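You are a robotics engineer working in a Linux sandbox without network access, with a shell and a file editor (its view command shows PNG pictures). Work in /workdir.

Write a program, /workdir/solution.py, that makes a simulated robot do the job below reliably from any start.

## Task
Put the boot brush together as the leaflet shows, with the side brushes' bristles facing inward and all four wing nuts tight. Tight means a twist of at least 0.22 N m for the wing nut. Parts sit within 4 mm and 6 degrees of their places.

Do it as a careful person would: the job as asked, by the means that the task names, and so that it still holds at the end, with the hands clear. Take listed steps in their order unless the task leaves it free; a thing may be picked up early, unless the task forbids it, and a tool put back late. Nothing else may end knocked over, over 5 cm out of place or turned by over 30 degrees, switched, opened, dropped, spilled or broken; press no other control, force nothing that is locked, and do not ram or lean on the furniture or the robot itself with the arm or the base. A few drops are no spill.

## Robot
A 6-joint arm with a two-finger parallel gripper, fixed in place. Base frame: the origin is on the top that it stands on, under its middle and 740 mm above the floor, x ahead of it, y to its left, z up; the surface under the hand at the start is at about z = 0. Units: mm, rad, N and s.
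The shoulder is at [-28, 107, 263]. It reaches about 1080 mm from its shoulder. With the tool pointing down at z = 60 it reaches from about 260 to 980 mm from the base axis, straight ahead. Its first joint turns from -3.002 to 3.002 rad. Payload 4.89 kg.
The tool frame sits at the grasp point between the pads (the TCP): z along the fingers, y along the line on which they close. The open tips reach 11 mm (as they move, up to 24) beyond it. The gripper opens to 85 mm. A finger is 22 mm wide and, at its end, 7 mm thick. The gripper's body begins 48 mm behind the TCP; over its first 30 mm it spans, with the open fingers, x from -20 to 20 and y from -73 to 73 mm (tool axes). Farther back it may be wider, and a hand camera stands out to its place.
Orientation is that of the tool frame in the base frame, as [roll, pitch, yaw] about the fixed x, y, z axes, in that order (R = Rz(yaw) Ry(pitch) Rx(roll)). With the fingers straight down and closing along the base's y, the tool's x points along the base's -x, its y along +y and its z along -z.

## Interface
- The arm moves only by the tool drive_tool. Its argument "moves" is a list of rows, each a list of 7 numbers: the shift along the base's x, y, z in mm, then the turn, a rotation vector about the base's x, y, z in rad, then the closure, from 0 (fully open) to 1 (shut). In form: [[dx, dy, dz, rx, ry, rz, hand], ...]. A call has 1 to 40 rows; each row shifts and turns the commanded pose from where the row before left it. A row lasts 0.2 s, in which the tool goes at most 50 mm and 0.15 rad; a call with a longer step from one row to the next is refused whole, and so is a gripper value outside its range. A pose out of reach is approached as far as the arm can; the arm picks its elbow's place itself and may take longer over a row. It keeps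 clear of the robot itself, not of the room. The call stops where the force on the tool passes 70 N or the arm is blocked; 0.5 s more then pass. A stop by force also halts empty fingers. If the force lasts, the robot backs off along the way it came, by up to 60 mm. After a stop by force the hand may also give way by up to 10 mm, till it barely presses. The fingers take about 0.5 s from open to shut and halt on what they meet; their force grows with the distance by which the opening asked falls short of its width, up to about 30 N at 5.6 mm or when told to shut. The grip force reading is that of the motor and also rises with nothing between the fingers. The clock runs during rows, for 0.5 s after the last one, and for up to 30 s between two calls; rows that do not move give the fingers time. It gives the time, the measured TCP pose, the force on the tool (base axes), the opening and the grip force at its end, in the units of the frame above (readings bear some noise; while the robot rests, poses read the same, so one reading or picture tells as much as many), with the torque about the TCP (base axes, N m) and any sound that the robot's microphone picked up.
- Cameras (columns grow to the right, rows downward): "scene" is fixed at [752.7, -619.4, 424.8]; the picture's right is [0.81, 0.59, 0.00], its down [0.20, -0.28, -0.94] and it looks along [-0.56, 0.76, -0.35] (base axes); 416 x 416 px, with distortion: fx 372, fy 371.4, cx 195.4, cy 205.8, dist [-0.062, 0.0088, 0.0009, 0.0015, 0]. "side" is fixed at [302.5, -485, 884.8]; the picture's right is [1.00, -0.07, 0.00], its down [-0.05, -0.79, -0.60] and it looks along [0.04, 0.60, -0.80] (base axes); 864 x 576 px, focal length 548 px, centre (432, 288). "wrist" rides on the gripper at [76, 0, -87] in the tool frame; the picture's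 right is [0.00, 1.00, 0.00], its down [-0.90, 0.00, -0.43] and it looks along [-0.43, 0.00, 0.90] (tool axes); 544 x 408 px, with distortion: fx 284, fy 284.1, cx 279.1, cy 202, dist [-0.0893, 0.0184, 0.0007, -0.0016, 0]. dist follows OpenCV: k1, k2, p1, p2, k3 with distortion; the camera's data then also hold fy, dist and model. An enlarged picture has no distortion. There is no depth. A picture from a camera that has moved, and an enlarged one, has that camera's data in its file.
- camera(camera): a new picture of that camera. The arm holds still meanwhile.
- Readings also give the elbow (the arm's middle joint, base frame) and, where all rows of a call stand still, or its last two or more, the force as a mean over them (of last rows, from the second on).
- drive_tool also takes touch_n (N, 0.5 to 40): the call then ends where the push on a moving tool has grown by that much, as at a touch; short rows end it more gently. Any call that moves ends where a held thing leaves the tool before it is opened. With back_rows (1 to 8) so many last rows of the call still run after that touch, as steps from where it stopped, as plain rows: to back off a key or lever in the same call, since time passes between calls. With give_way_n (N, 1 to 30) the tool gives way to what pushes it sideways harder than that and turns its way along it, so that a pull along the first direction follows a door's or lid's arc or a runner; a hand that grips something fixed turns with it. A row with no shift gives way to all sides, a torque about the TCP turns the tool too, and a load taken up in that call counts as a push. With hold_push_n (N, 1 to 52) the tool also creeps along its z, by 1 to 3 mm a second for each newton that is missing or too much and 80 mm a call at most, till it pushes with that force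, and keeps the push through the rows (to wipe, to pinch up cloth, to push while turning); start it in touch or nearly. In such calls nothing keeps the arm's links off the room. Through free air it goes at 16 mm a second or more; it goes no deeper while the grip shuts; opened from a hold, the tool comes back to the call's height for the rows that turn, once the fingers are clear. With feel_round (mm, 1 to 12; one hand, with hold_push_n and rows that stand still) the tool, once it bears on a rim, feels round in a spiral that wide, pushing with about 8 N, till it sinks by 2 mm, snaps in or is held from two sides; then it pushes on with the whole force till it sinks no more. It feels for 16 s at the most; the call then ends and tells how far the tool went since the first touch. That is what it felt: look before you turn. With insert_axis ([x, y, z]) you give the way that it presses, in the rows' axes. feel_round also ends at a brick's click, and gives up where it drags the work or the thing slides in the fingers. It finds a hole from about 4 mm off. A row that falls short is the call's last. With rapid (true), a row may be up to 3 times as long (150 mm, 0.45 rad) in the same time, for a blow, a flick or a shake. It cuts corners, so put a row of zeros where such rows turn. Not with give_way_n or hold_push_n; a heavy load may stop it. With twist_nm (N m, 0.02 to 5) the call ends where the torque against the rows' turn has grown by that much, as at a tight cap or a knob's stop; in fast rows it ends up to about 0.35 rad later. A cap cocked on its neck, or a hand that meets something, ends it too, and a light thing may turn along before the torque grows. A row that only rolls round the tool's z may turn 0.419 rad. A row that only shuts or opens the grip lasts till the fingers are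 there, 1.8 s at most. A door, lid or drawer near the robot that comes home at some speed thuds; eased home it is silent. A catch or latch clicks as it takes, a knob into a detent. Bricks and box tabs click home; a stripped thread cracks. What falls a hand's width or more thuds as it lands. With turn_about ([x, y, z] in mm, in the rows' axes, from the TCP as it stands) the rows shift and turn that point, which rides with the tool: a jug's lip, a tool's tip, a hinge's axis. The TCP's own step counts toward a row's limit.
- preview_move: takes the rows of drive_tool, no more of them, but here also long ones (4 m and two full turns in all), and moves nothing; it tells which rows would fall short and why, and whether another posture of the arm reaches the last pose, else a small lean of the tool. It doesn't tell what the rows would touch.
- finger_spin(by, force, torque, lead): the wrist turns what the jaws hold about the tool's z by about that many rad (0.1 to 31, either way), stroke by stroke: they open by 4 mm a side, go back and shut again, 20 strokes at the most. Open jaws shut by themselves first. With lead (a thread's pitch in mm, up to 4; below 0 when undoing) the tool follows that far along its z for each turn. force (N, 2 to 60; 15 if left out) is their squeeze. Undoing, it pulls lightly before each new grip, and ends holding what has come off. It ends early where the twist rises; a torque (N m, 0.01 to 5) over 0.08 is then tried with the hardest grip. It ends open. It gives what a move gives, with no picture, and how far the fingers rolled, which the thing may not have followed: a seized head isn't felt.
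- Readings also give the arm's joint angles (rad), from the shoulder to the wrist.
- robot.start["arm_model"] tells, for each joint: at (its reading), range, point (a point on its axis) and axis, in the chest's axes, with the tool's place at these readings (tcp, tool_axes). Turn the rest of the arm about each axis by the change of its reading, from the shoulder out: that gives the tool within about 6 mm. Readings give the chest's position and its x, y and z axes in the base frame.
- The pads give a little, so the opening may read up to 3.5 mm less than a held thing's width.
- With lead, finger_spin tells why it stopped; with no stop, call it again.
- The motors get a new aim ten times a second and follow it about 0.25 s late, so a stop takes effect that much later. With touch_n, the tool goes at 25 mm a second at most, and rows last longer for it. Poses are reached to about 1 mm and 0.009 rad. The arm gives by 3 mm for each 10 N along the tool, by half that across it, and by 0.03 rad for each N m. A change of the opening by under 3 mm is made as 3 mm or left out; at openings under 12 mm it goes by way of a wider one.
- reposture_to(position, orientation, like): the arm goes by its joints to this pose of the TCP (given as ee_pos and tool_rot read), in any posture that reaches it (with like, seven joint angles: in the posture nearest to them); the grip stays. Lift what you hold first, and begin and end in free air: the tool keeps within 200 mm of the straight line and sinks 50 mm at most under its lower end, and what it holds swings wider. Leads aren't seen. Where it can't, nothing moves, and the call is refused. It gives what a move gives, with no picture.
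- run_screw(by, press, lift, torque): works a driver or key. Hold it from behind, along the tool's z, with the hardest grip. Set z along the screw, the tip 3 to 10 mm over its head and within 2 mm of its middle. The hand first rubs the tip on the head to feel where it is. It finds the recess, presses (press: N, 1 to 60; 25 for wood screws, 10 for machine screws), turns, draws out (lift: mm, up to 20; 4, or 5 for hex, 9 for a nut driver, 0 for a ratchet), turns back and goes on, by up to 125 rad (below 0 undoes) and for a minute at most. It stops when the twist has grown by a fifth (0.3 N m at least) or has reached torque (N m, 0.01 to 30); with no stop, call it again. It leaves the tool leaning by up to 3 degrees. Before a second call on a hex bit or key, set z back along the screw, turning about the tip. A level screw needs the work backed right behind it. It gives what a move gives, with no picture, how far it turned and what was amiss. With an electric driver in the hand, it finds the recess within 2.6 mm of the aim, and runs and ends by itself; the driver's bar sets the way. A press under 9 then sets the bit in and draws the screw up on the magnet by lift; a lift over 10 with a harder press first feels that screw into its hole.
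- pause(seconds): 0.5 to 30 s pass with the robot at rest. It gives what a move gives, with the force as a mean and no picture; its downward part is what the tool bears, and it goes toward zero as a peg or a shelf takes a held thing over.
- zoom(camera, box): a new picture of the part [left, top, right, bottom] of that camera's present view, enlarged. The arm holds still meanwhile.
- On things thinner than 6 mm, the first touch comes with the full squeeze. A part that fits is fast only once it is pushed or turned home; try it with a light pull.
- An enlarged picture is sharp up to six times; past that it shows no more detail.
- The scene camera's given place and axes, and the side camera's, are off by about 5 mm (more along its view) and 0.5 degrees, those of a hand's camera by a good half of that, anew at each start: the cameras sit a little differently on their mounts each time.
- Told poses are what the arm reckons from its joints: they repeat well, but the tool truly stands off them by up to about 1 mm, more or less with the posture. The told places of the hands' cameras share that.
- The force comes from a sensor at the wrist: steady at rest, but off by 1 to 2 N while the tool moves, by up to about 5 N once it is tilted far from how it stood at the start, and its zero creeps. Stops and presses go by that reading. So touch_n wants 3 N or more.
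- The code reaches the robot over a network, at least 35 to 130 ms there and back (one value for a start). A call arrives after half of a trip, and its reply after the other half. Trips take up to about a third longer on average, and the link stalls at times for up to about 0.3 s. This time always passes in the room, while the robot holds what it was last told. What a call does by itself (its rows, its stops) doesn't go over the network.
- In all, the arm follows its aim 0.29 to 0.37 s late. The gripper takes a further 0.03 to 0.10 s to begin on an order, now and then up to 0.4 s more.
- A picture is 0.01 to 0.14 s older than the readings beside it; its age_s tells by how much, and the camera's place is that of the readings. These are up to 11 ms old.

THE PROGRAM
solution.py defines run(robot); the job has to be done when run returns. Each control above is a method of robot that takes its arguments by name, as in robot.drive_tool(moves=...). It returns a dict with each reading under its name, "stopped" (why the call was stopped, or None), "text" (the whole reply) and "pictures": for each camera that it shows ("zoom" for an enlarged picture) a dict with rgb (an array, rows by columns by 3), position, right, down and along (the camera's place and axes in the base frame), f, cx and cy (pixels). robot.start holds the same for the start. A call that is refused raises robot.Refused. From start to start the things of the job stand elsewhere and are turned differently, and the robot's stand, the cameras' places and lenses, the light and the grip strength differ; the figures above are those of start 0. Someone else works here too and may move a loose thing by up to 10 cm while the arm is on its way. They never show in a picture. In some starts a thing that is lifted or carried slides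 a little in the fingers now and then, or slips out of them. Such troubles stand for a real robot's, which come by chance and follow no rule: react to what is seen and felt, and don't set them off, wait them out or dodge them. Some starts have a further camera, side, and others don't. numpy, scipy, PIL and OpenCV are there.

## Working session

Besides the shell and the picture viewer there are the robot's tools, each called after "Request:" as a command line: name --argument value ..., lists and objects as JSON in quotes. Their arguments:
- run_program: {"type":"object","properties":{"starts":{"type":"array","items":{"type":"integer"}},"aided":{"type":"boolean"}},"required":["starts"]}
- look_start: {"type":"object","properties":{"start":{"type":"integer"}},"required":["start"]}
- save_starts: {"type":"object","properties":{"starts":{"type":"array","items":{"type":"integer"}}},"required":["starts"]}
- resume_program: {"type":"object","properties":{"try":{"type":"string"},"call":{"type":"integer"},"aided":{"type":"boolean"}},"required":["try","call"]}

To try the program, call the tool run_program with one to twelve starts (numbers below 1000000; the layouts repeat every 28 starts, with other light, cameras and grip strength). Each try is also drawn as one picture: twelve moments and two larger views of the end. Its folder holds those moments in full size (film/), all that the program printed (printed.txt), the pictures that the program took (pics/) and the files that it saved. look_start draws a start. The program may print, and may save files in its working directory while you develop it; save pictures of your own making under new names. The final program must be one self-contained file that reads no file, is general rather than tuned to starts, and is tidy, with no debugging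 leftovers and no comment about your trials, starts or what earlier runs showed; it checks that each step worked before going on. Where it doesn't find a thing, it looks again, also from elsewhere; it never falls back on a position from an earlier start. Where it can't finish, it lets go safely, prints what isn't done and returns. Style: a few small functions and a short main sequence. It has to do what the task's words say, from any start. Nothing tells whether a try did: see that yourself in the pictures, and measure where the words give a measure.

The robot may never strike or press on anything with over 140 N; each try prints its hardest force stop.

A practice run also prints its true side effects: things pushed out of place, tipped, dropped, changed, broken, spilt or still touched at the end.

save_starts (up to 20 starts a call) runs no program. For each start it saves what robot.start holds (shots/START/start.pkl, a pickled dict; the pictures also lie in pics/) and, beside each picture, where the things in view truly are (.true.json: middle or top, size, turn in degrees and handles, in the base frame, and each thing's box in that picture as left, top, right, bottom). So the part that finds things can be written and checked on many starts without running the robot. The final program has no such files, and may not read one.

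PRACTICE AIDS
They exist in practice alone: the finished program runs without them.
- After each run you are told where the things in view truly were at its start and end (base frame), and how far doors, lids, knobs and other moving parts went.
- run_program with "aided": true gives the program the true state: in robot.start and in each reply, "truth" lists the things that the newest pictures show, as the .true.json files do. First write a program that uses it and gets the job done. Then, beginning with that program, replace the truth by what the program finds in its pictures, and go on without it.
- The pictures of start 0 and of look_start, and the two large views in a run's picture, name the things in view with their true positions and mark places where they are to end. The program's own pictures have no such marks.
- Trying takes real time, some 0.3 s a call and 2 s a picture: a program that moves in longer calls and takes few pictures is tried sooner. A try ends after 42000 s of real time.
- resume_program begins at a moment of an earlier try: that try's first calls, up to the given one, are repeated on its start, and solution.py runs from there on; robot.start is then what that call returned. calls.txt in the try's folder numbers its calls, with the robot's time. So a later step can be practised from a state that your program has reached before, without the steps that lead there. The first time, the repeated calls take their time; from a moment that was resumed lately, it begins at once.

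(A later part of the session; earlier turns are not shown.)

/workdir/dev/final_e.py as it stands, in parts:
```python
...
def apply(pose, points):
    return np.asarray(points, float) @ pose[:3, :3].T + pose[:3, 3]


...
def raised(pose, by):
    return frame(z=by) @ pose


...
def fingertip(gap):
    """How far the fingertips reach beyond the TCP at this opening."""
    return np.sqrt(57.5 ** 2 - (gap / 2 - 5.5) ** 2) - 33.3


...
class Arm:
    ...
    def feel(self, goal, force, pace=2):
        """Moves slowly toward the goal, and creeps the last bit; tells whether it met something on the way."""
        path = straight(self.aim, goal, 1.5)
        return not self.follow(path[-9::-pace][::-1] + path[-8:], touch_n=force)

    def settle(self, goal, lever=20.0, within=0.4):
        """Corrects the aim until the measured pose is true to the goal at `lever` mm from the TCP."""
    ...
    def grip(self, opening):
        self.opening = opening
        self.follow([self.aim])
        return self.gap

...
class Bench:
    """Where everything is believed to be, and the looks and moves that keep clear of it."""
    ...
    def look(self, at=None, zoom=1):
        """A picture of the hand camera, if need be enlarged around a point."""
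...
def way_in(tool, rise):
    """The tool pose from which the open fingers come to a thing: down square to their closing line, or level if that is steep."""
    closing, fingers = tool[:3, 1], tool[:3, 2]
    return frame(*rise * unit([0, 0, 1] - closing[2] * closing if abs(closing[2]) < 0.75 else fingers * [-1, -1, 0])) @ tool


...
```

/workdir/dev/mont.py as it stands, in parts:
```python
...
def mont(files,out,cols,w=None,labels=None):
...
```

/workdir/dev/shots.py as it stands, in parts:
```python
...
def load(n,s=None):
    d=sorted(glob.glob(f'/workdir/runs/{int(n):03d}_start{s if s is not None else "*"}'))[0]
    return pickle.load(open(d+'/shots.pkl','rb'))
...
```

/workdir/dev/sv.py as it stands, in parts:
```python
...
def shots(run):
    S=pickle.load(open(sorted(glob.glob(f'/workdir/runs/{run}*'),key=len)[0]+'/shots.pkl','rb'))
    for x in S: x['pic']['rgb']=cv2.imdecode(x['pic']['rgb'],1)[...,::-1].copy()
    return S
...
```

```bash
cd /workdir && sed -n 1000,1446p solution.py
```

```text
        raise Setback(f"the {shape.name} has moved")
    part.pose = result.pose
    tool = part.pose @ part.grasp
    bench.failed_picks.append(tool)
    arm.settle(way_in(tool, 45), within=0.8)
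    if arm.feel(raised(tool, -deeper), 5):
        if arm.pose[2, 3] > tool[2, 3] + 3:
            raise Setback(f"the fingers met something beside the {shape.name}")
        tool = raised(tool, arm.pose[2, 3] - tool[2, 3] + fingertip(part.width) - fingertip(arm.gap) + 0.3)
    arm.settle(tool, within=0.6)
    if abs(arm.close() - part.width) > slack or arm.gap < 2:
        raise Setback(f"the fingers missed the {shape.name}")
    part.grasp = part.grasp @ nudge(step_between(np.eye(4), inv(part.pose @ part.grasp) @ arm.pose) * [1, 0, 1, 0, 1, 0])
    bench.held, part.width = part, arm.gap
    lift(bench, tool)
    bench.failed_picks.pop()


def let_go(bench):
    arm, part = bench.arm, bench.held
    part.pose, bench.held = arm.pose @ inv(part.grasp), None
    arm.grip(part.width + 5)
    arm.feel(way_in(arm.aim, 25), 15)
    arm.move(way_in(arm.aim, 35))


def set_down(bench, target):
    arm, tool = bench.arm, target @ bench.held.grasp
    if not bench.go(raised(tool, 45)):
        raise Setback("there is no clear way to a free place")
    arm.feel(raised(tool, -12), 4)
    if bench.held.shape is NUT:
        arm.move(raised(arm.aim, 2 * abs(tool[2, 1])))
    let_go(bench)


def is_handy(spot):
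    """Whether the hand can come down onto this spot in both of the wrist's postures."""
    return all(any(in_reach(spot @ frame(z=height, yaw=yaw) @ DOWN, posture) for yaw in (0, pi))
               for height, posture in product((30, 190), (NORMAL, FLIPPED)))


def free_places(bench, part, turn):
    """Poses on the board, untried, handy and near ones first, at which the part, so turned, is well apart from the others.

    Failing that, an upright bar may lie across the sole brushes, and the scraper across a top bar, where the hand can lie
    level. Narrow places on the board come last.
    """
    others, pose = np.concatenate([other.boxes for other in bench.things(part)]), raised(part.shape.grounded(turn), 2)
    spots = sorted((bench.board @ frame(x, y) for x in range(-320, 321, 40) for y in (-155, -100, -45, 10, 60)),
                   key=lambda spot: (any(distance(spot, place) < 70 for place in part.places_tried),
                                     not is_handy(spot), distance(spot, part.pose)))
    poses = np.array([spot @ frame(yaw=yaw * pi / 4) @ pose for spot in spots for yaw in range(8)])
    gaps = np.array([clearance(pose @ part.shape.boxes, others).min() for pose in poses])
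    perches = [bar.pose @ frame(z=TOP.height) for bar in bench.fitted if bar.shape is TOP and part.shape is SCRAPER]
    if part.shape is not NUT and len(bench.fitted) > 1 and tilt(turn) < 0.1:
        perches.append(bench.plate.pose @ frame(0, 30, BRISTLE_TOP))
    return [*poses[gaps > 45], *(perch @ frame(yaw=yaw) @ pose for perch in perches for yaw in (pi / 2, -pi / 2)),
            *poses[(gaps > 25) & (gaps <= 45)], *poses[(gaps > 12) & (gaps <= 25)]]


def wing_tip_grasps(nut):
    """Grasps on the wing tips of a lying nut, and how it is turned once the hand has leaned over with it."""
    top, wings = nut.pose[:3, 2], nut.pose[:3, 0]
    level = frame(*apply(nut.pose, [0, 0, 16]), np.arctan2(top[1], top[0]))
    roll = 0.4 * wings[2] * np.sign(wings @ level[:3, 1])
    hold, depth = level @ frame(roll=roll), level[2, 3] - nut.bottom - 32 * abs(roll) - 1
    grasps = [inv(nut.pose) @ hold @ frame(corner, 0, -depth, pitch=lean) @ frame(-11, 0, fingertip(41), pi) @ DOWN
              for lean, corner in ((0.2, 4.5), (0, 12), (0.35, 3))]
    return [(grasp, 41) for grasp in grasps], frame(pitch=-1.15) @ inv(hold) @ nut.pose


def ways_to_move(part):
    """Grasps, the part's turn when it is set down and how much deeper to feel: first those that stand it up."""
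    shape, rest = part.shape, part.rest
    if shape is NUT and not part.is_upright:
        yield *wing_tip_grasps(part), 3.0
    if rest.tip_over:
        flush = shape.resting(rest.pose.round(), rest.tips)
        yield grasps_of(shape, [flush], (0, 0.4, -0.4, 0.8, -0.8)), frame(roll=rest.tip_over) @ flush.pose, 0.0
    lying = part.pose if shape is NUT else rest.pose
    turns = [frame(yaw=k * pi / 8) @ lying for k in range(8 if shape is NUT else 1)]
    height = np.ptp(apply(lying, shape.hull)[:, 2])
    square = [shape.resting(turn, (1.5, 0.3 * height)) for turn in turns] if shape is NUT else [rest]
    yield grasps_of(shape, square, (0, 0.3, -0.3, 0.6, -0.6, 0.9, -0.9)), lying, 0.0
    for slant in (0.25, 0.45, 0.6):
        slanted = [shape.resting(frame(roll=roll) @ turn, (0.5 * height, 0.68 * height))
                   for roll, turn in product((-slant, slant), turns)]
        yield grasps_of(shape, slanted, (0, 0.3, -0.3)), lying, 0.0


def rearrange(bench, part):
    """Takes a part to a free place, turning it toward upright if the hand has room; tells whether that worked."""
    for grasps, turn, deeper in ways_to_move(part):
        if (target := approach(bench, part, grasps, free_places(bench, part, turn))) is not None:
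            pick_up(bench, part, 30, deeper)
            set_down(bench, target)
            part.places_tried.append(target)
            placed = Part(part.shape, target)
            part.pose = frame(*placed.middle[:2], placed.bottom - 2) @ part.shape.grounded(part.pose)
            return True
    return False


def freeing_pushes(bench, part, posture):
    """Frames at the part's rear with x along a clear way that keeps it on the board, and how far it must go to be gripped."""
    obstacles, grasps = bench.obstacles(part), next(ways_to_move(part))[0]
    tightest = min(1, clearance(raised(part.boxes, 4), obstacles).min())
    for length, turn in product((30, 55, 80), range(0, 8, 1 if part.shape is NUT else 2)):
        way = frame(*part.middle[:2], part.bottom, heading_of(part.pose) + turn * pi / 4)
        shifts = [frame(*share * length * way[:3, 0]) for share in (0.3, 0.6, 1)]
        before, after = (abs(apply(inv(bench.board) @ shift, part.middle)[:2] + [0, 40]) for shift in (np.eye(4), shifts[-1]))
        tools = ((shifts[-1] @ part.pose @ grasp, width + 20) for grasp, width in grasps)
        if ((after < np.maximum(before + 5, (355, 125))).all()
                and all(clearance(raised(shift @ part.boxes, 4), obstacles).min() > tightest - 1 for shift in shifts)
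                and any(in_reach(tool, posture) and bench.room(tool, gap, posture, obstacles) > 1.5 for tool, gap in tools)):
            yield way @ frame(apply(inv(way) @ part.pose, part.shape.hull)[:, 0].min()), length


def push_clear(bench, part):
    """Pushes a hemmed-in part away from its neighbours with the shut fingers; tells whether there was a way to."""
    arm, others, everything = bench.arm, bench.obstacles(part), bench.obstacles()
    for posture in (arm.posture, -arm.posture):
        for rear, length in freeing_pushes(bench, part, posture):
            is_tall = any(x < 5 and z > 20 for x, _, z in apply(inv(rear) @ part.pose, part.shape.hull))
            for tip, yaw, lean in product((4, 16) if is_tall else (4,), (0, pi, pi / 2, -pi / 2), (0, 0.3, -0.3)):
                start, end = (rear @ frame(x, 0, tip + 11 * abs(lean), yaw, lean) @ frame(z=fingertip(0)) @ DOWN
                              for x in (-19, length - 9))
                checks = [(raised(start, rise), everything) for rise in (0, 25, 60)]
                checks += [(tool, others) for tool in (*straight(start, end, 20), raised(end, 25), raised(end, 60))]
                if (all(in_reach(tool, posture) and bench.room(tool, 0, posture, near) > 1.5 for tool, near in checks)
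                        and bench.adopt(posture)):
                    arm.grip(0)
                    if bench.go(raised(start, 60)):
                        if not arm.feel(start, 5):
                            arm.feel(end, 10)
                            arm.move(frame(*-5 * rear[:3, 0]) @ arm.aim)
                        arm.move(raised(arm.aim, 60))
                        return True
    return False


def make_room(bench, part):
    """Moves the part, or else the nearest of its neighbours that can be moved; tells whether one could."""
    def gap(other):
        return clearance(part.boxes, other.boxes).min()

    neighbours = sorted((other for other in bench.loose if other is not part and gap(other) < 40), key=gap)
    return (rearrange(bench, part) or push_clear(bench, part)
            or any(inspect(bench, other) and (rearrange(bench, other) or push_clear(bench, other)) for other in neighbours))


def take(bench, shape, seats, grasps, most_roll=pi):
    """Picks up a part of this kind so that it can go to one of the seats; returns that seat.

    One that lies on the work comes first, then those that stand upright, then the nearest, and last the doubtful ones.
    Nothing is pushed, and no neighbour moved, while another part of the kind can be had without that.
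    """
    def rank(part):
        in_the_way = (abs(apply(inv(bench.plate.pose), part.middle)[:2]) < (150, 105)).all()
        return not in_the_way, not part.is_upright, distance(part.pose, targets[0])

    targets = [bench.plate.pose @ seat for seat in seats]
    listed = sorted((part for part in bench.loose if part.shape is shape), key=rank)
    doubtful = [part for part in bench.doubtful if part.shape is shape]
    for remedy, part in (*product([rearrange], listed), *product([make_room], listed + doubtful[:6])):
        for _ in range(6):
            if not inspect(bench, part):
                break
            if part.is_upright and (target := approach(bench, part, grasps, targets, most_roll)) is not None:
                pick_up(bench, part)
                return inv(bench.plate.pose) @ target
            if not remedy(bench, part):
                break
    raise Setback(f"no {shape.name} can be taken")


# ---------------------------------------------------------------- putting the parts on

NUT_SEAT = 109.0
LEAD = 1.25 / (2 * pi)
TIGHT = 0.45
HUB_GRASPS = grasps_of(NUT, NUT.rests[:1], (0,))


def measure_hold(bench, view):
    """Finds how the held part sits in the fingers."""
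    part = bench.held
    if abs(bench.arm.gap - part.width) > 3:
        raise Setback(f"the {part.shape.name} has slipped")
    pads, spread = view.tool @ frame(z=15), (5, 1.5, 1, 0.01, 0.04, 0.1 if part.shape is NUT else 0.02)
    result = max((fit([view], part.shape, view.tool @ inv(part.grasp), np.multiply(spread, wider), reach, pivot=pads)
                  for wider, reach in ((1, 3), (3, 10))), key=lambda f: f.quality)
    if result.quality < (0.4 if part.shape is NUT else 0.5):
        raise Setback(f"the {part.shape.name} has slid in the fingers")
    part.pose, part.grasp = result.pose, inv(result.pose) @ view.tool


def line_up(bench, seat):
    """Holds the part beside its studs, if possible outside the work, to see both in one picture."""
    for aside in sorted((-45, 45), key=lambda y: -norm(apply(seat, [0, y, 0])[:2] - [0, 90])):
        beside = bench.plate.pose @ raised(seat, STUD_TOP + 18 - seat[2, 3]) @ frame(y=aside)
        if bench.go(beside @ bench.held.grasp):
            view = bench.look()
            measure_hold(bench, view)
            return measure_plate(bench, [view])
    raise Setback("there is no clear way to the studs")


def slide_on(bench, seat):
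    """Lowers the held bar over its two studs or pins; tells whether it came near enough to its seat to be let go."""
    arm, bar = bench.arm, bench.held
    hole = apply(seat, [bar.shape.hole, 0, 0])
    entry = min(PINS, key=lambda pin: norm(pin[:2] - hole[:2]))[2] - seat[2, 3]

    def tool(height, x=0.0, y=0.0, twist=0.0):
        return bench.plate.pose @ seat @ frame(x, y, height, twist / bar.shape.hole) @ bar.grasp

    arm.move(tool(STUD_TOP + 18 - seat[2, 3]))
    arm.move(tool(entry + 18))
    for search in [(0, 0, 0), (1.3, 0, 0), (-1.3, 0, 0), (0, 1.3, 0), (0, -1.3, 0), (0, 0, 1.3), (0, 0, -1.3)]:
        arm.settle(tool(entry + 3, *search), bar.shape.hole)
        if not arm.feel(raised(arm.aim, -10), 12):
            for force, pace in ((10, 2), (20, 1)):
                arm.feel(raised(arm.aim, tool(-5)[2, 3] - arm.aim[2, 3]), force, pace)
                if arm.pose[2, 3] < tool(min(12, entry - 6))[2, 3]:
                    return True
            break
    arm.feel(raised(arm.aim, tool(entry + 18)[2, 3] - arm.aim[2, 3]), 25)
    return False


def confirm(bench, part, seat, view):
    """Counts the part as fitted if the view shows it on its seat."""
    target = bench.plate.pose @ seat
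    fits = (fit([view], part.shape, target @ frame(yaw=yaw), (1, 1, 3, 0.01, 0.03, 0.03), 3, bench.fitted)
            for yaw in (np.arange(-3, 4) / 10 if part.shape is NUT else [0]))
    result = max(fits, key=lambda f: f.quality)
    if result.quality < 0.45 or distance(result.pose, target) > 3.5:
        raise Setback(f"the {part.shape.name} is not on its seat")
    count_fitted(bench, part, seat)


def count_fitted(bench, part, seat):
    part.pose = bench.plate.pose @ seat
    bench.loose.remove(part)
    bench.fitted.append(part)


def already_on(bench, shape, seats, rise):
    """A loose part that is on the studs, no more than `rise` above one of the seats, and that seat."""
    holes = np.array([[-shape.hole, 0, 0], [shape.hole, 0, 0]])
    for part, seat in product(bench.loose, seats):
        offset = inv(bench.plate.pose @ seat) @ part.pose
        if part.shape is shape and tilt(offset) < 0.25 and (abs(apply(offset, holes) - holes) < (3, 3, rise)).all():
            return part, seat
    return None


def shows_hole(shape, grasp):
    x, _, z = max(apply(inv(grasp), [[x, 0, shape.height] for x in (-shape.hole, shape.hole)]), key=lambda p: p[0])
    return 30 < x < 71 + 0.14 * (z + 87)


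def fit_bar(bench, shape, seats):
    if found := already_on(bench, shape, seats, 3):
        return count_fitted(bench, *found)
    grasps = [grasp for grasp in grasps_of(shape, shape.rests[:1], (0, 0.2, 0.4, 0.6)) if shows_hole(shape, grasp[0])]
    seat = take(bench, shape, seats, grasps)
    bar = bench.held
    for _ in range(3):
        line_up(bench, seat)
        if slide_on(bench, seat):
            let_go(bench)
            return confirm(bench, bar, seat, bench.look())
    raise Setback(f"the {shape.name} does not go onto its studs")


def measure_stud(bench, seat, view):
    """Corrects the plate's place by the stud's top, which is sought farther round only if it is clearly not where expected."""
    top = bench.plate.pose @ frame(*seat[:2, 3], STUD_TOP)
    fits = [fit([view], STUD, top @ frame(x, y), (1.5, 1.5, 0.01, 0.001, 0.001, 0.001), 1.5, [bench.held])
            for x, y in product((0, -2.2, 2.2), repeat=2)]
    result = fits[0] if fits[0].quality > 0.2 else max(fits, key=lambda f: f.quality)
    if result.quality > 0.4:
        bench.move_plate(result.pose @ inv(top) @ bench.plate.pose)


def as_held(seat, nut):
    """The seat, turned by as much as the nut has turned in the fingers, so that the hand keeps its heading."""
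    return seat @ frame(yaw=-np.arctan(np.tan(heading_of(nut.grasp))))


def start_thread(bench, seat):
    """Sets the held nut on its stud and turns it; lets go of it if the thread then holds against a pull."""
    arm, nut, entry = bench.arm, bench.held, STUD_TOP - NUT_SEAT

    def tool(height, turn=0.0):
        return bench.plate.pose @ as_held(seat, nut) @ frame(z=height, yaw=-turn) @ nut.grasp

    arm.settle(tool(entry + 24), 0, 0.8)
    view = bench.look(apply(bench.plate.pose @ seat, [0, 0, entry + 18]), 4)
    measure_hold(bench, view)
    measure_stud(bench, seat, view)
    arm.settle(tool(entry + 3), 0, 0.35)
    arm.feel(raised(arm.aim, -9), 5)
    height = arm.pose[2, 3] - tool(0)[2, 3] - 0.7
    arm.follow([tool(height - LEAD * turn, turn) for turn in np.linspace(0, 1.25 * pi, 30)], twist_nm=0.25)
    nut.pose = arm.pose @ inv(nut.grasp)
    if arm.feel(raised(arm.aim, 5), 5):
        bench.held = None
        arm.grip(46)
        arm.roll(-pi)
    else:
        arm.move(raised(arm.aim, 20))


def run_down(bench, nut):
    """Turns a nut in half turns, with the pads on its hub, until the twist rises; returns the grasp."""
    arm = bench.arm
    grasp = min((grasp for grasp, _ in HUB_GRASPS), key=lambda grasp: abs(step_between(nut.pose @ grasp, arm.aim)[5]))
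    for _ in range(16):
        arm.settle(nut.pose @ grasp, 0, 0.9)
        if abs(arm.grip(0) - 17) > 4:
            raise Setback("the fingers missed the wing nut's hub")
        height, turn = nut.pose[2, 3] - BOARD_TOP - NUT_SEAT, 1.2 - arm_state(arm.aim, arm.posture)[0][5]
        sink = np.clip(height, 0, LEAD * turn)
        if not arm.roll(turn, sink, 0.4 if height > 2 else 0.25, twist_nm=0.18):
            return grasp
        nut.pose = nut.pose @ frame(z=-sink, yaw=pi - turn)
        arm.grip(46)
        arm.roll(-pi)
    raise Setback("the wing nut turns without end")


def tighten(bench, nut, grasp):
    """Twists on in small steps, with the pads' edges against the wings, until two readings in a row say tight."""
    arm, twists = bench.arm, [0.0, bench.arm.twist]
    while len(twists) < 25 and min(twists[-2:]) < TIGHT:
        arm.roll(0.07 if twists[-1] < TIGHT else 0.02, stride=0.04)
        twists.append(arm.twist)
    nut.pose = arm.pose @ frame(yaw=-0.48) @ inv(grasp)
    arm.roll(-0.1)
    arm.grip(46)
    arm.move(raised(arm.aim, 30))
    if min(twists[-2:]) < TIGHT:
        raise Setback("the wing nut does not come tight")


def fit_nut(bench, shape, seats):
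    if found := already_on(bench, shape, seats, 12):
        nut, seat = found
        if (not inspect(bench, nut) or approach(bench, nut, HUB_GRASPS, [nut.pose], 0.14) is None
                or bench.arm.feel(raised(nut.pose @ nut.grasp, 2), 5)):
            raise Setback("the wing nut on the stud cannot be gripped")
    else:
        seat, nut = take(bench, shape, seats, HUB_GRASPS, -2.38), bench.held
        for _ in range(4):
            if bench.held:
                line_up(bench, as_held(seat, nut))
                start_thread(bench, seat)
        if bench.held:
            raise Setback("the thread does not catch")
    nut.pose = frame(*(bench.plate.pose @ seat)[:2, 3], nut.pose[2, 3], heading_of(nut.pose))
    tighten(bench, nut, run_down(bench, nut))
    seat = frame(*seat[:3, 3], heading_of(inv(bench.plate.pose) @ nut.pose))
    confirm(bench, nut, seat, bench.look(apply(bench.plate.pose @ seat, [0, 0, 10]), 3))


# ---------------------------------------------------------------- the job

def seats_at(x, y, z, yaw=0.0, ways=2):
    return [frame(x, y, z, yaw + 2 * pi * k / ways) for k in range(ways)]


STEPS = [*((fit_bar, SOLE, seats_at(0, y, PLATE_TOP)) for y in (15, 63, -33)),
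         *((fit_bar, RAIL, seats_at(x, 15, 22, pi / 2)) for x in (-105, 105)),
         *((fit_bar, SIDE, seats_at(x, 15, 52, np.sign(x) * pi / 2, 1)) for x in (-105, 105)),
         *((fit_bar, TOP, seats_at(x, 15, 97, pi / 2)) for x in (-105, 105)),
         *((fit_nut, NUT, seats_at(x, y, NUT_SEAT, ways=12)) for x, y in STUDS),
         (fit_bar, SCRAPER, seats_at(0, -72.5, PLATE_TOP))]


def put_back(bench):
    """Sets the held part down on a free place, or else on whatever lies below it."""
    arm, part = bench.arm, bench.held
    arm.feel(raised(arm.aim, max(0, 185 - arm.aim[2, 3])), 25)
    obstacles = bench.obstacles(part)
    for target in free_places(bench, part, part.rest.pose):
        tool = target @ part.grasp
        if (in_reach(tool, arm.posture) and bench.room(tool, part.width + 5, arm.posture, obstacles) > 0
                and bench.route(raised(tool, 45))):
            return set_down(bench, target)
    arm.feel(raised(arm.aim, -arm.aim[2, 3]), 4)
    let_go(bench)


def free_hand(bench):
    """Puts back what the hand still holds and takes it up out of the way."""
    arm = bench.arm
    if bench.held and arm.grip(0) > 2.5:
        put_back(bench)
    if bench.held:
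        bench.loose.remove(bench.held)
    bench.held = None
    arm.grip(np.clip(arm.gap + 5, 20, 85))
    arm.feel(way_in(arm.aim, np.clip(190 - arm.aim[2, 3], 0, 50)), 20)
    arm.feel(raised(arm.aim, max(0, 190 - arm.aim[2, 3])), 20)


def persist(bench, attempts, action):
    """Calls the action with the number of setbacks so far until it has none; tells whether it came to that."""
    for setbacks in range(attempts):
        try:
            action(setbacks)
            return True
        except (Setback, bench.arm.robot.Refused) as trouble:
            print(f"Setback: {trouble}")
    return False


def get_bearings(bench):
    views = find_plate(bench)
    calibrate(bench, views)
    find_leaflet(bench, views + survey(bench))


def do_step(bench, setbacks):
    step, shape, seats = STEPS[len(bench.fitted)]
    if setbacks:
        free_hand(bench)
        survey(bench, shape, seats)
    step(bench, shape, seats)


def assemble(bench):
    while len(bench.fitted) < len(STEPS) and persist(bench, 7, lambda setbacks: do_step(bench, setbacks)):
        pass


def run(robot):
    bench = Bench(robot)
    if persist(bench, 3, lambda setbacks: get_bearings(bench)):
        assemble(bench)
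    persist(bench, 3, lambda setbacks: free_hand(bench))
    missing = [shape.name for _, shape, _ in STEPS[len(bench.fitted):]]
    print(f"Not done; still to be fitted: {', '.join(missing)}." if missing else "The boot brush is assembled.")
```

```bash
cd /workdir && cat dev/mont.py dev/build.py; ls dev/src* -d; ls runs/044_start388/pics | head -6; cat runs/044_start388/pics/$(ls runs/044_start388/pics | grep json | sed -n 100p)
```

```text
import cv2,numpy as np,sys
def mont(files,out,cols,w=None,labels=None):
    ims=[]
    for i,f in enumerate(files):
        im=cv2.imread(f) if isinstance(f,str) else f.copy()
        if w: im=cv2.resize(im,(w,int(im.shape[0]*w/im.shape[1])),interpolation=cv2.INTER_AREA if w<im.shape[1] else cv2.INTER_CUBIC)
        if labels: cv2.putText(im,str(labels[i]),(4,16),0,0.55,(0,255,255),1,cv2.LINE_AA)
        ims.append(im)
    H=max(i.shape[0] for i in ims);W=max(i.shape[1] for i in ims)
    rows=(len(ims)+cols-1)//cols
    M=np.zeros((H*rows,W*cols,3),np.uint8)
    for k,im in enumerate(ims):
        M[k//cols*H:k//cols*H+im.shape[0],k%cols*W:k%cols*W+im.shape[1]]=im
    cv2.imwrite(out,M)
import sys,glob,re
parts=[re.sub(r'^from s\d_\w+ import \*\n','',open(f).read()) for f in sorted(glob.glob('/workdir/src/s?_*.py'))]
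src='\n\n'.join(parts)
for extra in sys.argv[1:]: src+='\n\n'+open('/workdir/dev/'+extra+'.py').read()
open('/workdir/solution.py','w').write(src)
print(len(src.splitlines()),'lines')
dev/src_v1
dev/src_v2
dev/src_v3
dev/src_v4
dev/src_v5
dev/src_v6
dev/src_v7
000_scene.json
000_scene.png
000_side.json
000_side.png
000_wrist.json
000_wrist.png
{"position": [595.1, -151.5, 264.6], "right": [0.8035, -0.5954, -0.0001], "down": [-0.5746, -0.7755, 0.2613], "along": [-0.1557, -0.2099, -0.9652], "f": 802.8, "cx": 551.3, "cy": 440.7, "age_s": 0.032}
```

```bash
cd /workdir && python3 - <<'E'
import json,glob
calls=[l.split() for l in open('runs/044_start388/calls.txt')]
pc=[c for c in calls if c[3] in('camera','zoom')]
fs=sorted(glob.glob('runs/044_start388/pics/*.json'))
fs=[f for f in fs if '000_' not in f]
print(len(pc),len(fs))
for c,f in list(zip(pc,fs))[95:150]:
    j=json.load(open(f)); print(c[0],c[1],f.split('/')[-1],j['position'],j['f'])
E
```

```text
352 352
447 701.6 1191_zoom.json [482.9, -67.5, 265.2] 793.5
456 728.7 1194_zoom.json [595.1, -151.5, 264.6] 802.8
470 746.9 1198_zoom.json [-146.3, 274.7, 231.5] 804.8
472 748.3 1201_zoom.json [-123.1, 414.7, 231.9] 803.0
545 865.5 1204_zoom.json [496.4, -142.7, 229.4] 798.8
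572 871.8 1207_zoom.json [499.6, -282.6, 229.6] 801.8
575 873.9 1210_zoom.json [27.2, 323.6, 229.2] 800.2
581 890.0 1214_zoom.json [-112.2, 332.8, 229.3] 805.3
610 937.5 121_wrist.json [87.5, 240.6, 213.9] 284.0
613 939.6 1220_wrist.json [222.8, 464.0, 414.8] 284.0
618 946.0 1221_zoom.json [222.8, 464.0, 414.8] 537.0
631 968.7 1224_wrist.json [109.2, 350.7, 414.8] 284.0
633 970.2 1225_zoom.json [109.2, 350.8, 414.8] 537.0
704 1086.5 1228_wrist.json [93.3, 335.1, 389.0] 284.0
707 1090.3 1229_zoom.json [93.3, 335.1, 389.0] 537.4
710 1092.4 1232_wrist.json [257.9, 89.6, 414.4] 284.0
715 1101.2 1233_zoom.json [257.9, 89.6, 414.4] 537.0
741 1140.2 1236_wrist.json [384.5, 216.9, 414.6] 284.0
744 1146.5 1237_zoom.json [384.5, 216.8, 414.6] 537.0
749 1157.5 1240_wrist.json [632.6, 54.2, 414.7] 284.0
772 1197.1 1241_zoom.json [632.6, 54.1, 414.7] 537.0
775 1199.2 1244_wrist.json [519.1, -58.6, 414.5] 284.0
780 1204.8 1245_zoom.json [519.2, -58.6, 414.5] 537.0
793 1225.5 1248_wrist.json [406.2, -172.1, 414.3] 284.0
795 1226.9 1249_zoom.json [406.3, -172.1, 414.3] 537.0
873 1350.5 1252_wrist.json [300.2, -249.7, 414.4] 284.0
876 1355.9 1253_zoom.json [300.2, -249.6, 414.4] 537.0
879 1358.0 1256_wrist.json [248.2, 229.4, 353.4] 284.0
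884 1366.8 1259_wrist.json [350.7, 329.1, 352.7] 284.0
906 1404.6 1262_wrist.json [396.9, 79.7, 353.0] 284.0
907 1404.6 1265_wrist.json [498.6, 179.2, 352.9] 284.0
910 1406.9 1266_zoom.json [498.5, 179.2, 352.9] 786.5
911 1406.9 1270_zoom.json [498.9, 182.4, 228.8] 792.1
977 1427.1 1271_zoom.json [498.9, 182.4, 228.9] 792.1
978 1427.2 1274_zoom.json [498.8, 182.4, 228.9] 792.1
981 1430.3 1277_zoom.json [586.2, 201.3, 227.3] 803.0
982 1430.3 1280_zoom.json [446.4, 226.4, 226.7] 804.3
985 1432.6 1281_zoom.json [446.3, 226.4, 226.9] 827.2
986 1432.7 1284_zoom.json [356.5, 327.5, 227.1] 803.3
989 1435.7 1287_zoom.json [-128.6, 366.4, 233.1] 793.5
990 1435.8 1290_zoom.json [-52.0, 249.9, 233.6] 799.9
993 1438.0 1291_zoom.json [-52.0, 249.9, 233.5] 755.7
994 1438.1 1295_zoom.json [431.0, 345.5, 226.1] 792.4
997 1440.3 1298_zoom.json [251.3, 108.7, 228.5] 797.6
998 1440.4 1301_zoom.json [318.3, 237.8, 232.2] 803.0
1001 1442.4 1304_zoom.json [336.1, -488.3, 229.9] 793.5
1002 1442.5 1307_zoom.json [438.7, -393.2, 229.5] 805.3
1005 1451.5 1313_wrist.json [220.8, 463.5, 415.2] 284.0
1008 1457.8 1314_zoom.json [220.9, 463.4, 415.2] 537.0
1011 1464.1 1317_wrist.json [108.0, 350.5, 415.4] 284.0
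1014 1470.4 1318_zoom.json [108.1, 350.5, 415.4] 537.0
1017 1504.4 1321_wrist.json [92.6, 335.0, 389.6] 284.0
1018 1504.6 1322_zoom.json [92.9, 335.1, 389.5] 537.4
1021 1522.7 1325_wrist.json [256.5, 89.4, 414.7] 284.0
1022 1523.0 1326_zoom.json [256.5, 89.4, 414.7] 537.4
```

```bash
cd /workdir && cat > dev/pl.py <<'E'
import json,glob,sys,os
run,a,b=sys.argv[1],int(sys.argv[2]),int(sys.argv[3])
calls=[l.split() for l in open(f'runs/{run}/calls.txt')]
pc=[c for c in calls if c[3] in('camera','zoom')]
fs=sorted((f for f in glob.glob(f'runs/{run}/pics/*.json') if not os.path.basename(f).startswith('000_')),key=lambda f:int(os.path.basename(f).split('_')[0]))
for c,f in list(zip(pc,fs)):
    if a<=int(c[0])<=b:
        j=json.load(open(f)); print(c[0],c[1],f.split('/')[-1],j['position'],j['f'])
E
python3 dev/pl.py 044_start388 425 985
```

```text
432 682.4 474_wrist.json [426.8, 46.2, 254.7] 284.0
441 696.2 483_wrist.json [394.0, 77.2, 276.6] 284.0
444 699.5 486_zoom.json [137.2, 293.8, 227.3] 793.1
447 701.6 489_zoom.json [37.9, 392.0, 227.2] 803.3
456 728.7 499_zoom.json [35.1, 290.3, 173.6] 837.0
470 746.9 513_wrist.json [181.7, 222.2, 256.7] 284.0
472 748.3 515_zoom.json [195.5, 264.9, 264.4] 1121.2
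545 865.5 591_zoom.json [340.0, 233.0, 261.6] 835.0
572 871.8 618_zoom.json [120.1, 235.5, 226.2] 801.8
575 873.9 621_zoom.json [251.4, 283.3, 226.4] 798.4
581 890.0 628_zoom.json [89.7, 244.8, 155.8] 839.5
610 937.5 658_zoom.json [233.5, 346.1, 229.5] 792.8
613 939.6 661_zoom.json [95.2, 320.5, 229.7] 801.4
618 946.0 666_zoom.json [196.2, 258.8, 171.1] 841.2
631 968.7 679_wrist.json [249.7, 338.1, 257.2] 284.0
633 970.2 681_zoom.json [262.5, 295.0, 263.7] 1122.0
704 1086.5 754_zoom.json [408.5, 328.9, 261.7] 839.5
707 1090.3 758_zoom.json [37.0, 330.3, 222.0] 797.3
710 1092.4 761_zoom.json [-78.2, 251.6, 222.5] 801.4
715 1101.2 766_zoom.json [8.3, 318.7, 184.1] 838.3
741 1140.2 792_zoom.json [168.4, 379.8, 225.6] 797.6
744 1146.5 795_zoom.json [30.9, 400.4, 225.6] 793.5
749 1157.5 801_zoom.json [83.4, 288.8, 155.7] 839.1
772 1197.1 824_zoom.json [243.2, 412.9, 230.1] 793.5
775 1199.2 827_zoom.json [104.9, 387.2, 229.8] 803.3
780 1204.8 832_zoom.json [207.7, 327.1, 171.6] 837.0
793 1225.5 846_wrist.json [330.1, 119.3, 257.2] 284.0
795 1226.9 848_zoom.json [361.4, 152.3, 262.9] 1122.0
873 1350.5 928_zoom.json [466.2, 42.0, 262.2] 834.6
876 1355.9 931_zoom.json [-42.3, 426.7, 232.2] 797.3
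879 1358.0 934_zoom.json [47.2, 319.5, 232.1] 802.8
884 1366.8 939_zoom.json [-43.5, 446.8, 170.1] 835.8
906 1404.6 961_wrist.json [223.3, 461.6, 411.0] 284.0
907 1404.6 962_zoom.json [223.2, 461.6, 411.0] 536.8
910 1406.9 965_wrist.json [109.3, 348.8, 412.0] 284.0
911 1406.9 966_zoom.json [109.4, 348.8, 412.0] 537.0
977 1427.1 1033_wrist.json [93.6, 334.9, 385.5] 284.0
978 1427.2 1034_zoom.json [93.7, 334.8, 385.5] 537.0
981 1430.3 1037_wrist.json [258.5, 90.1, 411.3] 284.0
982 1430.3 1038_zoom.json [258.5, 90.2, 411.3] 537.0
985 1432.6 1041_wrist.json [385.6, 216.8, 410.7] 284.0
```

```bash
cd /workdir && sed -n 873,912p runs/044_start388/calls.txt | tr '\n' ';'; python3 - <<'E'
import sys; sys.path.insert(0,'dev')
from mont import mont
n=['931_zoom','934_zoom','939_zoom','961_wrist','965_wrist','966_zoom']
mont([f'runs/044_start388/pics/{k}.png' for k in n],'dev/m.png',3,520,n)
E
```

```text
873 1350.5 s zoom;874 1350.9 s preview_move;875 1355.9 s drive_tool;876 1355.9 s zoom;877 1356.0 s preview_move;878 1357.9 s drive_tool;879 1358.0 s zoom;880 1362.4 s drive_tool;881 1362.5 s preview_move;882 1362.6 s preview_move;883 1366.7 s drive_tool;884 1366.8 s zoom;885 1367.7 s drive_tool;886 1372.4 s drive_tool;887 1373.4 s drive_tool;888 1374.3 s drive_tool;889 1375.2 s drive_tool;890 1376.2 s drive_tool;891 1377.3 s drive_tool;892 1378.4 s drive_tool;893 1379.5 s drive_tool;894 1380.4 s drive_tool;895 1381.4 s drive_tool;896 1382.5 s drive_tool;897 1383.6 s drive_tool;898 1384.5 s drive_tool;899 1385.7 s drive_tool;900 1386.8 s drive_tool;901 1391.7 s drive_tool;902 1400.3 s drive_tool;903 1400.5 s preview_move;904 1400.6 s preview_move;905 1404.5 s drive_tool;906 1404.6 s camera;907 1404.6 s zoom;908 1404.7 s preview_move;909 1406.8 s drive_tool;910 1406.9 s camera;911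 1406.9 s zoom;912 1407.0 s preview_move;
```

View /workdir/dev/m.png

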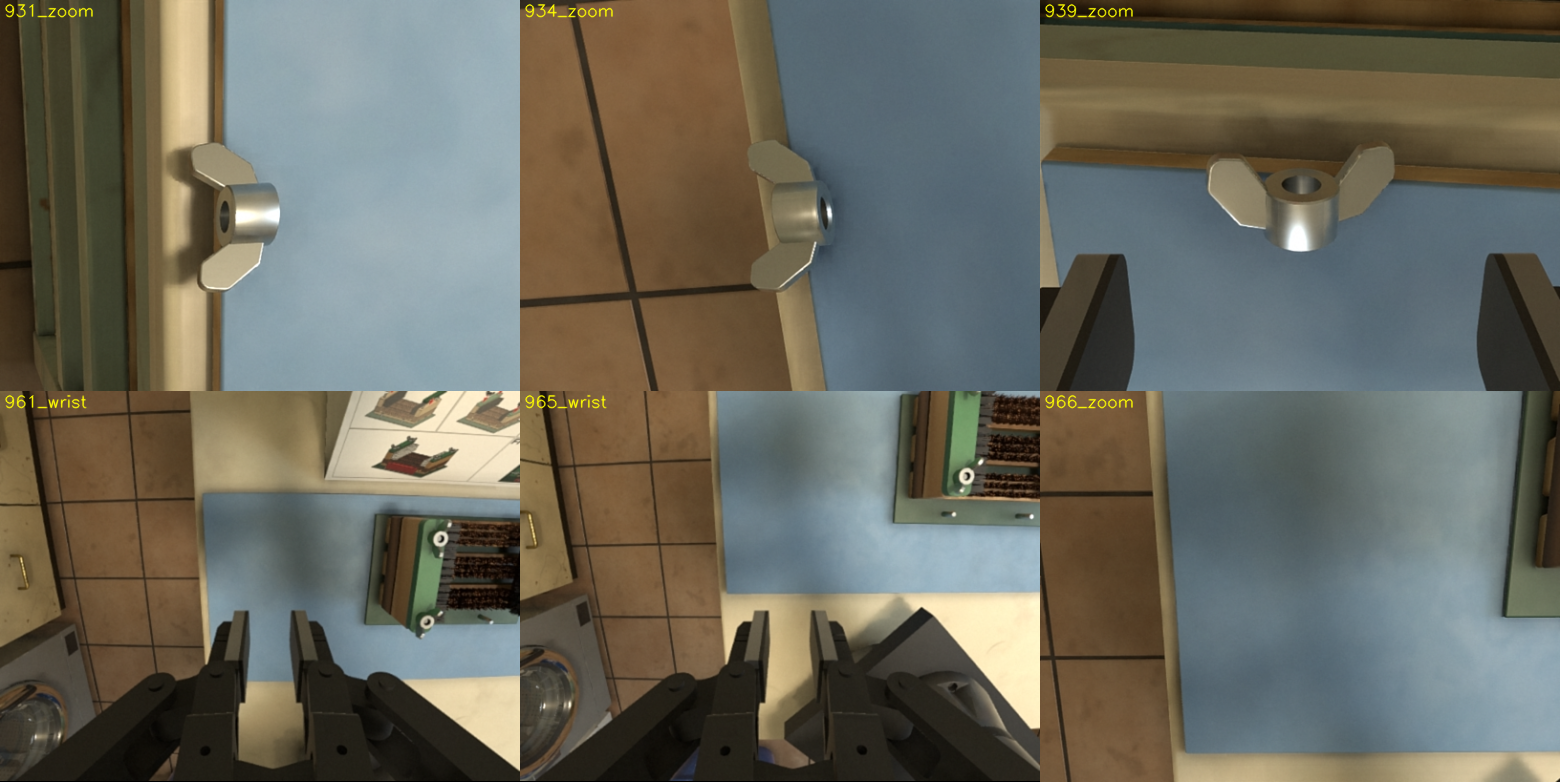

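```bash
cd /workdir && cat dev/hook.py; echo ------; cat dev/state.py | cut -c1-200 | head -40; echo ------; cat dev/mkstate.py; ls src; ls runs | grep -E "start(24|52|80|108|136|164|192|220|248|276|304|332|360)$"; ls shots | tr '\n' ' '
```

```text
import pickle, time as _time, traceback as _tb, sys as _sys
LOG=open('log.txt','w'); SHOTS=[]; TRUTH={}; STATE={}
np.set_printoptions(suppress=True,precision=2,linewidth=200)
def log(*a): print('%6.1f'%STATE.get('clock',0),*a,file=LOG,flush=True)
def caller(n=3):
    return '/'.join(f.name for f in _tb.extract_stack()[::-1] if f.name not in('caller','call','_fit','follow','run','_run','<module>','move','<listcomp>','<genexpr>','_init','_si','feel'))[:60].split('/main')[0]
class Spy:
    def __init__(s,r): s.r=r; s.start=r.start; s.Refused=r.Refused; s.n=0
    def __getattr__(s,name):
        def call(**kw):
            s.n+=1; out=getattr(s.r,name)(**kw); STATE['clock']=out.get('clock',STATE.get('clock',0)); STATE['last']=out
            for t in out.get('truth') or []: TRUTH[(t['name'],tuple(np.round(np.array(t['centre'])/8)))]=t
            if name=='preview_move':
                if 'every row' not in out['text'] and STATE.get('clock')!=STATE.get('pv'): STATE['pv']=STATE.get('clock'); log('#%d preview'%s.n,out['text'][:150].replace('\n',' '))
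            elif name not in('camera','zoom'):
                STATE['q']=out['joint angles']
                if STATE.get('quiet'): pass
                elif len(kw)>1 and name!='reposture_to' and 'run_down' not in caller() or 'tighten' in caller()[:12] and len(kw['moves'])==2 and out['wrist_torque'][2]>.4 or out['stopped'] or 'out of reach' in out['text'] or STATE.get('verbose'):
                    log('#%d'%s.n,name,{k:v for k,v in kw.items() if k not in('moves','like','position','orientation')},'->',(out['stopped'] or '')[:48],out['ee_pos'],'F',out['wrist_force'],'M',out['wrist_torque'],'gap',out['finger_gap'],out.get('sound') or '',caller())
            return out
        return call
_vinit=View.__init__
def _init(self,picture,tool,gap,mount):
    _vinit(self,picture,tool,gap,mount); self.id=len(SHOTS)
    p=dict(picture); p['rgb']=cv2.imencode('.jpg',p['rgb'][...,::-1],[1,96])[1]
    SHOTS.append(dict(tag=caller(),pic=p,pose=tool,gap=gap,mount=mount,clock=STATE.get('clock'),truth=STATE['last'].get('truth'),fits=[]))
View.__init__=_init
_fit0=fit
def _fit(views,shape,guess,*a,**k):
    r=_fit0(views,shape,guess,*a,**k); c=caller()
    if c.split('/')[0] not in('survey','find_plate','find_leaflet','detect','fit_loose'):
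        log('fit',shape.name,[v.id for v in views],'q %.2f'%r.quality,'d',step_between(np.eye(4),inv(guess)@r.pose)*[1,1,1,57.3,57.3,57.3],c.split('/')[:2])
        for v in views: SHOTS[v.id]['fits'].append((shape.name,r.pose,guess))
    return r
fit=_fit
_sinit=Setback.__init__
def _si(self,*a): log('SETBACK',*a,caller()); _sinit(self,*a)
Setback.__init__=_si
_survey=survey
def survey(b,*a):
    n=len(SHOTS); t=_time.process_time(); TRUTH.clear(); r=_survey(b,*a); P=b.plate.pose
    log('SURVEY shots %d cpu %.0f'%(n,_time.process_time()-t),' '.join(pstr(b,p) for p in b.loose if not a or p.shape is a[0]))
    if a and TRUTH: log('  TRUTH',' '.join('(%d,%d,%.1f|%d|%d)'%(*apply(inv(P),t['centre'])[:2].round(),t['foot_top_z'][0]-9,t['yaw']-np.degrees(heading_of(P)),t['tilt']) for t in TRUTH.values() if t['name']==a[0].name))
    for x in SHOTS[n:]: x['fits']+=[(p.shape.name,p.pose,p.pose) for p in b.loose]
    dump(b,'survey%d.pkl'%n)
    return r
def pstr(b,p):
    P=inv(b.plate.pose); return '%s(%d,%d,%.1f|%d|%d)'%(p.shape.name[:4],*apply(P,p.middle)[:2].round(),p.bottom-9,np.degrees(heading_of(P@p.pose)),np.degrees(tilt(p.pose)))
_inspect=inspect
def inspect(b,part):
    n=len(SHOTS); r=_inspect(b,part); log('INSPECT' if r else 'INSPECT-FAILED',pstr(b,part),'shots',n)
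    for x in SHOTS[n:]: x['fits'].append((part.shape.name,part.pose,part.pose))
    return r
_confirm=count_fitted
def count_fitted(b,part,*a):
    r=_confirm(b,part,*a); log('FITTED',part.shape.name,'call',b.arm.robot.n,'real %.0f'%(_time.time()-STATE['t0']))
    dump(b,'state%d.pkl'%len(b.fitted))
    return r
def dump(b,name):
    pickle.dump(dict(call=b.arm.robot.n,plate=b.plate.pose,mount=b.mount,leaflet=b.leaflet and b.leaflet.pose,loose=[(p.shape.name,p.pose) for p in b.loose],fitted=[(p.shape.name,p.pose) for p in b.fitted]),open(name,'wb'))
_rearrange=rearrange
def rearrange(b,part):
    was=pstr(b,part); r=_rearrange(b,part); log('REARRANGE',was,r,'gap',part.__dict__.get('width'),'->',pstr(b,part)); return r
_run=globals().get('run')
def run(robot):
    t0=STATE['t0']=_time.time()
    try: (globals().get('experiment') or _run)(Spy(robot))
    except Exception as e: log(_tb.format_exc()); print('CRASH',repr(e)[:100])
    finally:
        pickle.dump(SHOTS,open('shots.pkl','wb')); print('real %.0f s, cpu %.0f s, sim %.0f s, %d pictures'%(_time.time()-t0,_time.process_time(),STATE.get('clock',0),len(SHOTS)))
_push=push_clear
def push_clear(b,part):
    r=_push(b,part); log('PUSH',pstr(b,part),r); return r
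------
import base64
def restore(robot):
    d=pickle.loads(base64.b64decode(b'gASVxQsAAAAAAAB9lCiMBGNhbGyUTTYDjAVwbGF0ZZSMFm51bXB5Ll9jb3JlLm11bHRpYXJyYXmUjAxfcmVjb25zdHJ1Y3SUk5SMBW51bXB5lIwHbmRhcnJheZSTlEsAhZRDAWKUh5RSlChLAUsESwSGlGgGjAVkdH
    b.plate=Part(PLATE,d['plate']); b.leaflet=Part(LEAFLET,d['leaflet']); b.arm.opening=b.arm.gap
    b.loose=[Part(K[n],p) for n,p in d['loose']]; b.fitted=[Part(K[n],p) for n,p in d['fitted']]
    return b
------
import pickle,sys,base64
d=open(sys.argv[1],'rb').read()
open('/workdir/dev/state.py','w').write('''import base64
def restore(robot):
    d=pickle.loads(base64.b64decode(%r)); b=Bench(robot); b.mount=d['mount']; b.lens=b.look(); K={k.name:k for k in KINDS}
    b.plate=Part(PLATE,d['plate']); b.board=d['plate']; b.leaflet=Part(LEAFLET,d['leaflet']); b.arm.opening=b.arm.gap
    b.loose=[Part(K[n],p) for n,p in d['loose']]; b.fitted=[Part(K[n],p) for n,p in d['fitted']]
    return b
'''%base64.b64encode(d))
s1_geometry.py
s2_models.py
s3_vision.py
s4_arm.py
s5_bench.py
s6_handling.py
s7_fitting.py
s8_main.py
007_start24
014_start24
021_start52
0 1 10 11 12 13 14 15 16 17 18 19 2 20 21 22 23 24 25 26 27 3 4 5 6 7 8 9 
```

```bash
cd /workdir && cat > dev/e23.py <<'E'
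def experiment(robot):
    STATE['verbose']=True
    b=Bench(robot); arm=b.arm; arm.opening=57.0
    tool=way_in(arm.pose,-45); log('tool',tool, arm.gap)
    def snap():
        b.look(apply(arm.pose,[0,0,20]),3)
    met=arm.feel(raised(tool,-3),5); snap()
    if met: tool=raised(tool, arm.pose[2, 3] - tool[2, 3] + fingertip(41) - fingertip(arm.gap) + 0.3)
    arm.settle(tool,within=0.6); snap()
    while arm.opening>25:
        arm.grip(arm.opening-4.5); snap()
E
python3 dev/build.py e23 hook
```

```text
1534 lines
```

Request:
resume_program --try "044_start388" --call 885 --aided true

```text
start 388: the program ran to its end; ended at 1383 s after 21 calls; force stops 0; side effects: none; picture: runs/045_start388/film.png
truly, at the start (base frame, mm): mud scraper bar middle [491.0, -60.0, 29.0], turned -45.0 degrees; sole brush middle [260.0, 90.0, 28.0], turned -45.0 degrees; sole brush middle [76.0, 253.0, 28.0], turned -45.0 degrees; sole brush middle [416.0, -158.0, 26.0], turned 1.0 degrees; spacer rail middle [251.0, 350.0, 24.0], turned -45.0 degrees; side brush middle [231.0, 430.0, 32.0], turned 141.0 degrees; top bar middle [138.0, 463.0, 15.0], turned -45.0 degrees; spacer rail middle [520.0, 81.0, 24.0], turned -45.0 degrees; side brush middle [576.0, 25.0, 32.0], turned 135.0 degrees; top bar middle [687.0, 23.0, 15.0], turned -32.0 degrees; wing nut middle [-21.0, 291.0, 8.0], turned 126.0 degrees; wing nut middle [88.0, 343.0, 19.0], turned 45.0 degrees; wing nut middle [-2.0, 372.0, 18.0], turned -138.0 degrees; wing nut middle [185.0, 257.0, 18.0], turned -70.0 degrees; boot brush leaflet middle [527.0, 357.0, 133.0], turned -45.0 degrees; boot brush plate middle [364.0, 194.0, 67.0], turned -45.0 degrees
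truly, at the end (base frame, mm): mud scraper bar middle [491.0, -60.0, 29.0], turned -45.0 degrees; sole brush middle [375.0, 206.0, 36.0], turned -45.0 degrees; sole brush middle [408.0, 240.0, 36.0], turned 135.0 degrees; sole brush middle [341.0, 172.0, 36.0], turned -45.0 degrees; spacer rail middle [301.0, 280.0, 46.0], turned -45.0 degrees; side brush middle [311.0, 269.0, 83.0], turned -45.0 degrees; top bar middle [301.0, 280.0, 112.0], turned -44.0 degrees; spacer rail middle [450.0, 132.0, 46.0], turned -45.0 degrees; side brush middle [438.0, 142.0, 83.0], turned 135.0 degrees; top bar middle [449.0, 131.0, 112.0], turned -45.0 degrees; wing nut middle [415.0, 97.0, 128.0], turned 158.0 degrees; wing nut middle [266.0, 246.0, 128.0], turned -166.0 degrees; wing nut middle [58.0, 61.0, -682.0], turned -79.0 degrees; wing nut middle [334.0, 314.0, 128.0], turned -142.0 degrees; mint toothpaste tube middle [240.0, 559.0, -135.0], turned -45.0 degrees; blue work board middle [335.0, 166.0, 5.0], turned -45.0 degrees
real 21 s, cpu 2 s, sim 1383 s, 11 pictures
```

```bash
cd /workdir && cut -c1-200 runs/045_start388/log.txt; python3 - <<'E'
import sys,pickle,cv2; sys.path.insert(0,'dev')
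from mont import mont
S=pickle.load(open('runs/045_start388/shots.pkl','rb'))
for i,s in enumerate(S):
    print(i,s['gap'],[(t['centre'],t.get('tilt'),t['yaw']) for t in s['truth'] or [] if t['name']=='wing nut' and t['centre'][2]<100])
mont([cv2.imdecode(s['pic']['rgb'],1) for s in S[1:9]],'dev/m.png',4,400,range(1,9))
E
```

```text
   0.0 tool [[ -0.72   0.69  -0.09  -2.88]
 [  0.69   0.71  -0.09 380.38]
 [ -0.    -0.13  -0.99  35.37]
 [  0.     0.     0.     1.  ]] 56.8
1372.8 #2 drive_tool {'touch_n': 5} -> stopped in row 20: the force on the tool changed [-1.8, 380.1, 32.6] F [-0.1, -0.6, 1.2] M [0.1, -0.03, 0.0] gap 56.8  experiment/_run_code/_run_module_as_main
1373.8 #4 drive_tool {} ->  [-3.0, 380.7, 35.7] F [0.3, -0.2, 0.1] M [0.03, 0.07, 0.0] gap 56.8  settle/experiment/_run_code/_run_module_as_main
1374.8 #6 drive_tool {} ->  [-3.0, 380.7, 35.7] F [0.2, -0.2, 0.1] M [0.04, 0.05, 0.0] gap 52.8  grip/experiment/_run_code/_run_module_as_main
1375.8 #8 drive_tool {} ->  [-3.0, 380.7, 35.6] F [0.2, -0.4, -0.1] M [0.06, 0.05, 0.0] gap 48.1  grip/experiment/_run_code/_run_module_as_main
1376.9 #10 drive_tool {} ->  [-3.0, 380.7, 35.6] F [0.3, -0.3, 0.0] M [0.04, 0.06, 0.0] gap 44.1  grip/experiment/_run_code/_run_module_as_main
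1378.1 #12 drive_tool {} ->  [-3.0, 380.7, 35.6] F [-0.1, -0.5, 0.3] M [0.08, 0.0, 0.02] gap 38.8  grip/experiment/_run_code/_run_module_as_main
1379.3 #14 drive_tool {} ->  [-3.0, 380.7, 35.5] F [-0.1, -0.4, 0.3] M [0.07, 0.01, 0.01] gap 34.8  grip/experiment/_run_code/_run_module_as_main
1380.5 #16 drive_tool {} ->  [-3.0, 380.7, 35.5] F [-0.1, -0.6, 0.5] M [0.09, 0.02, 0.01] gap 30.0  grip/experiment/_run_code/_run_module_as_main
1381.7 #18 drive_tool {} ->  [-3.0, 380.7, 35.5] F [-0.3, -0.4, 0.5] M [0.07, -0.02, 0.01] gap 26.0  grip/experiment/_run_code/_run_module_as_main
1382.9 #20 drive_tool {} ->  [-3.0, 380.7, 35.4] F [-0.2, -0.5, 0.4] M [0.07, 0.0, 0.02] gap 20.7  grip/experiment/_run_code/_run_module_as_main
0 56.8 [([-1.0, 374.0, 17.0], 90, -136.0)]
1 56.8 [([-1.0, 374.0, 17.0], 90, -136.0)]
2 56.8 [([-1.0, 374.0, 17.0], 90, -136.0)]
3 52.8 [([-1.0, 374.0, 17.0], 90, -136.0)]
4 48.1 [([-1.0, 374.0, 17.0], 90, -136.0)]
5 44.1 [([-1.0, 374.0, 17.0], 90, -136.0)]
6 38.8 [([41.0, 305.0, -458.0], 94, -169.0)]
7 34.8 [([58.0, 61.0, -682.0], 128, -79.0)]
8 30.0 [([58.0, 61.0, -682.0], 128, -79.0)]
9 26.0 [([58.0, 61.0, -682.0], 128, -79.0)]
10 20.7 [([58.0, 61.0, -682.0], 128, -79.0)]
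```

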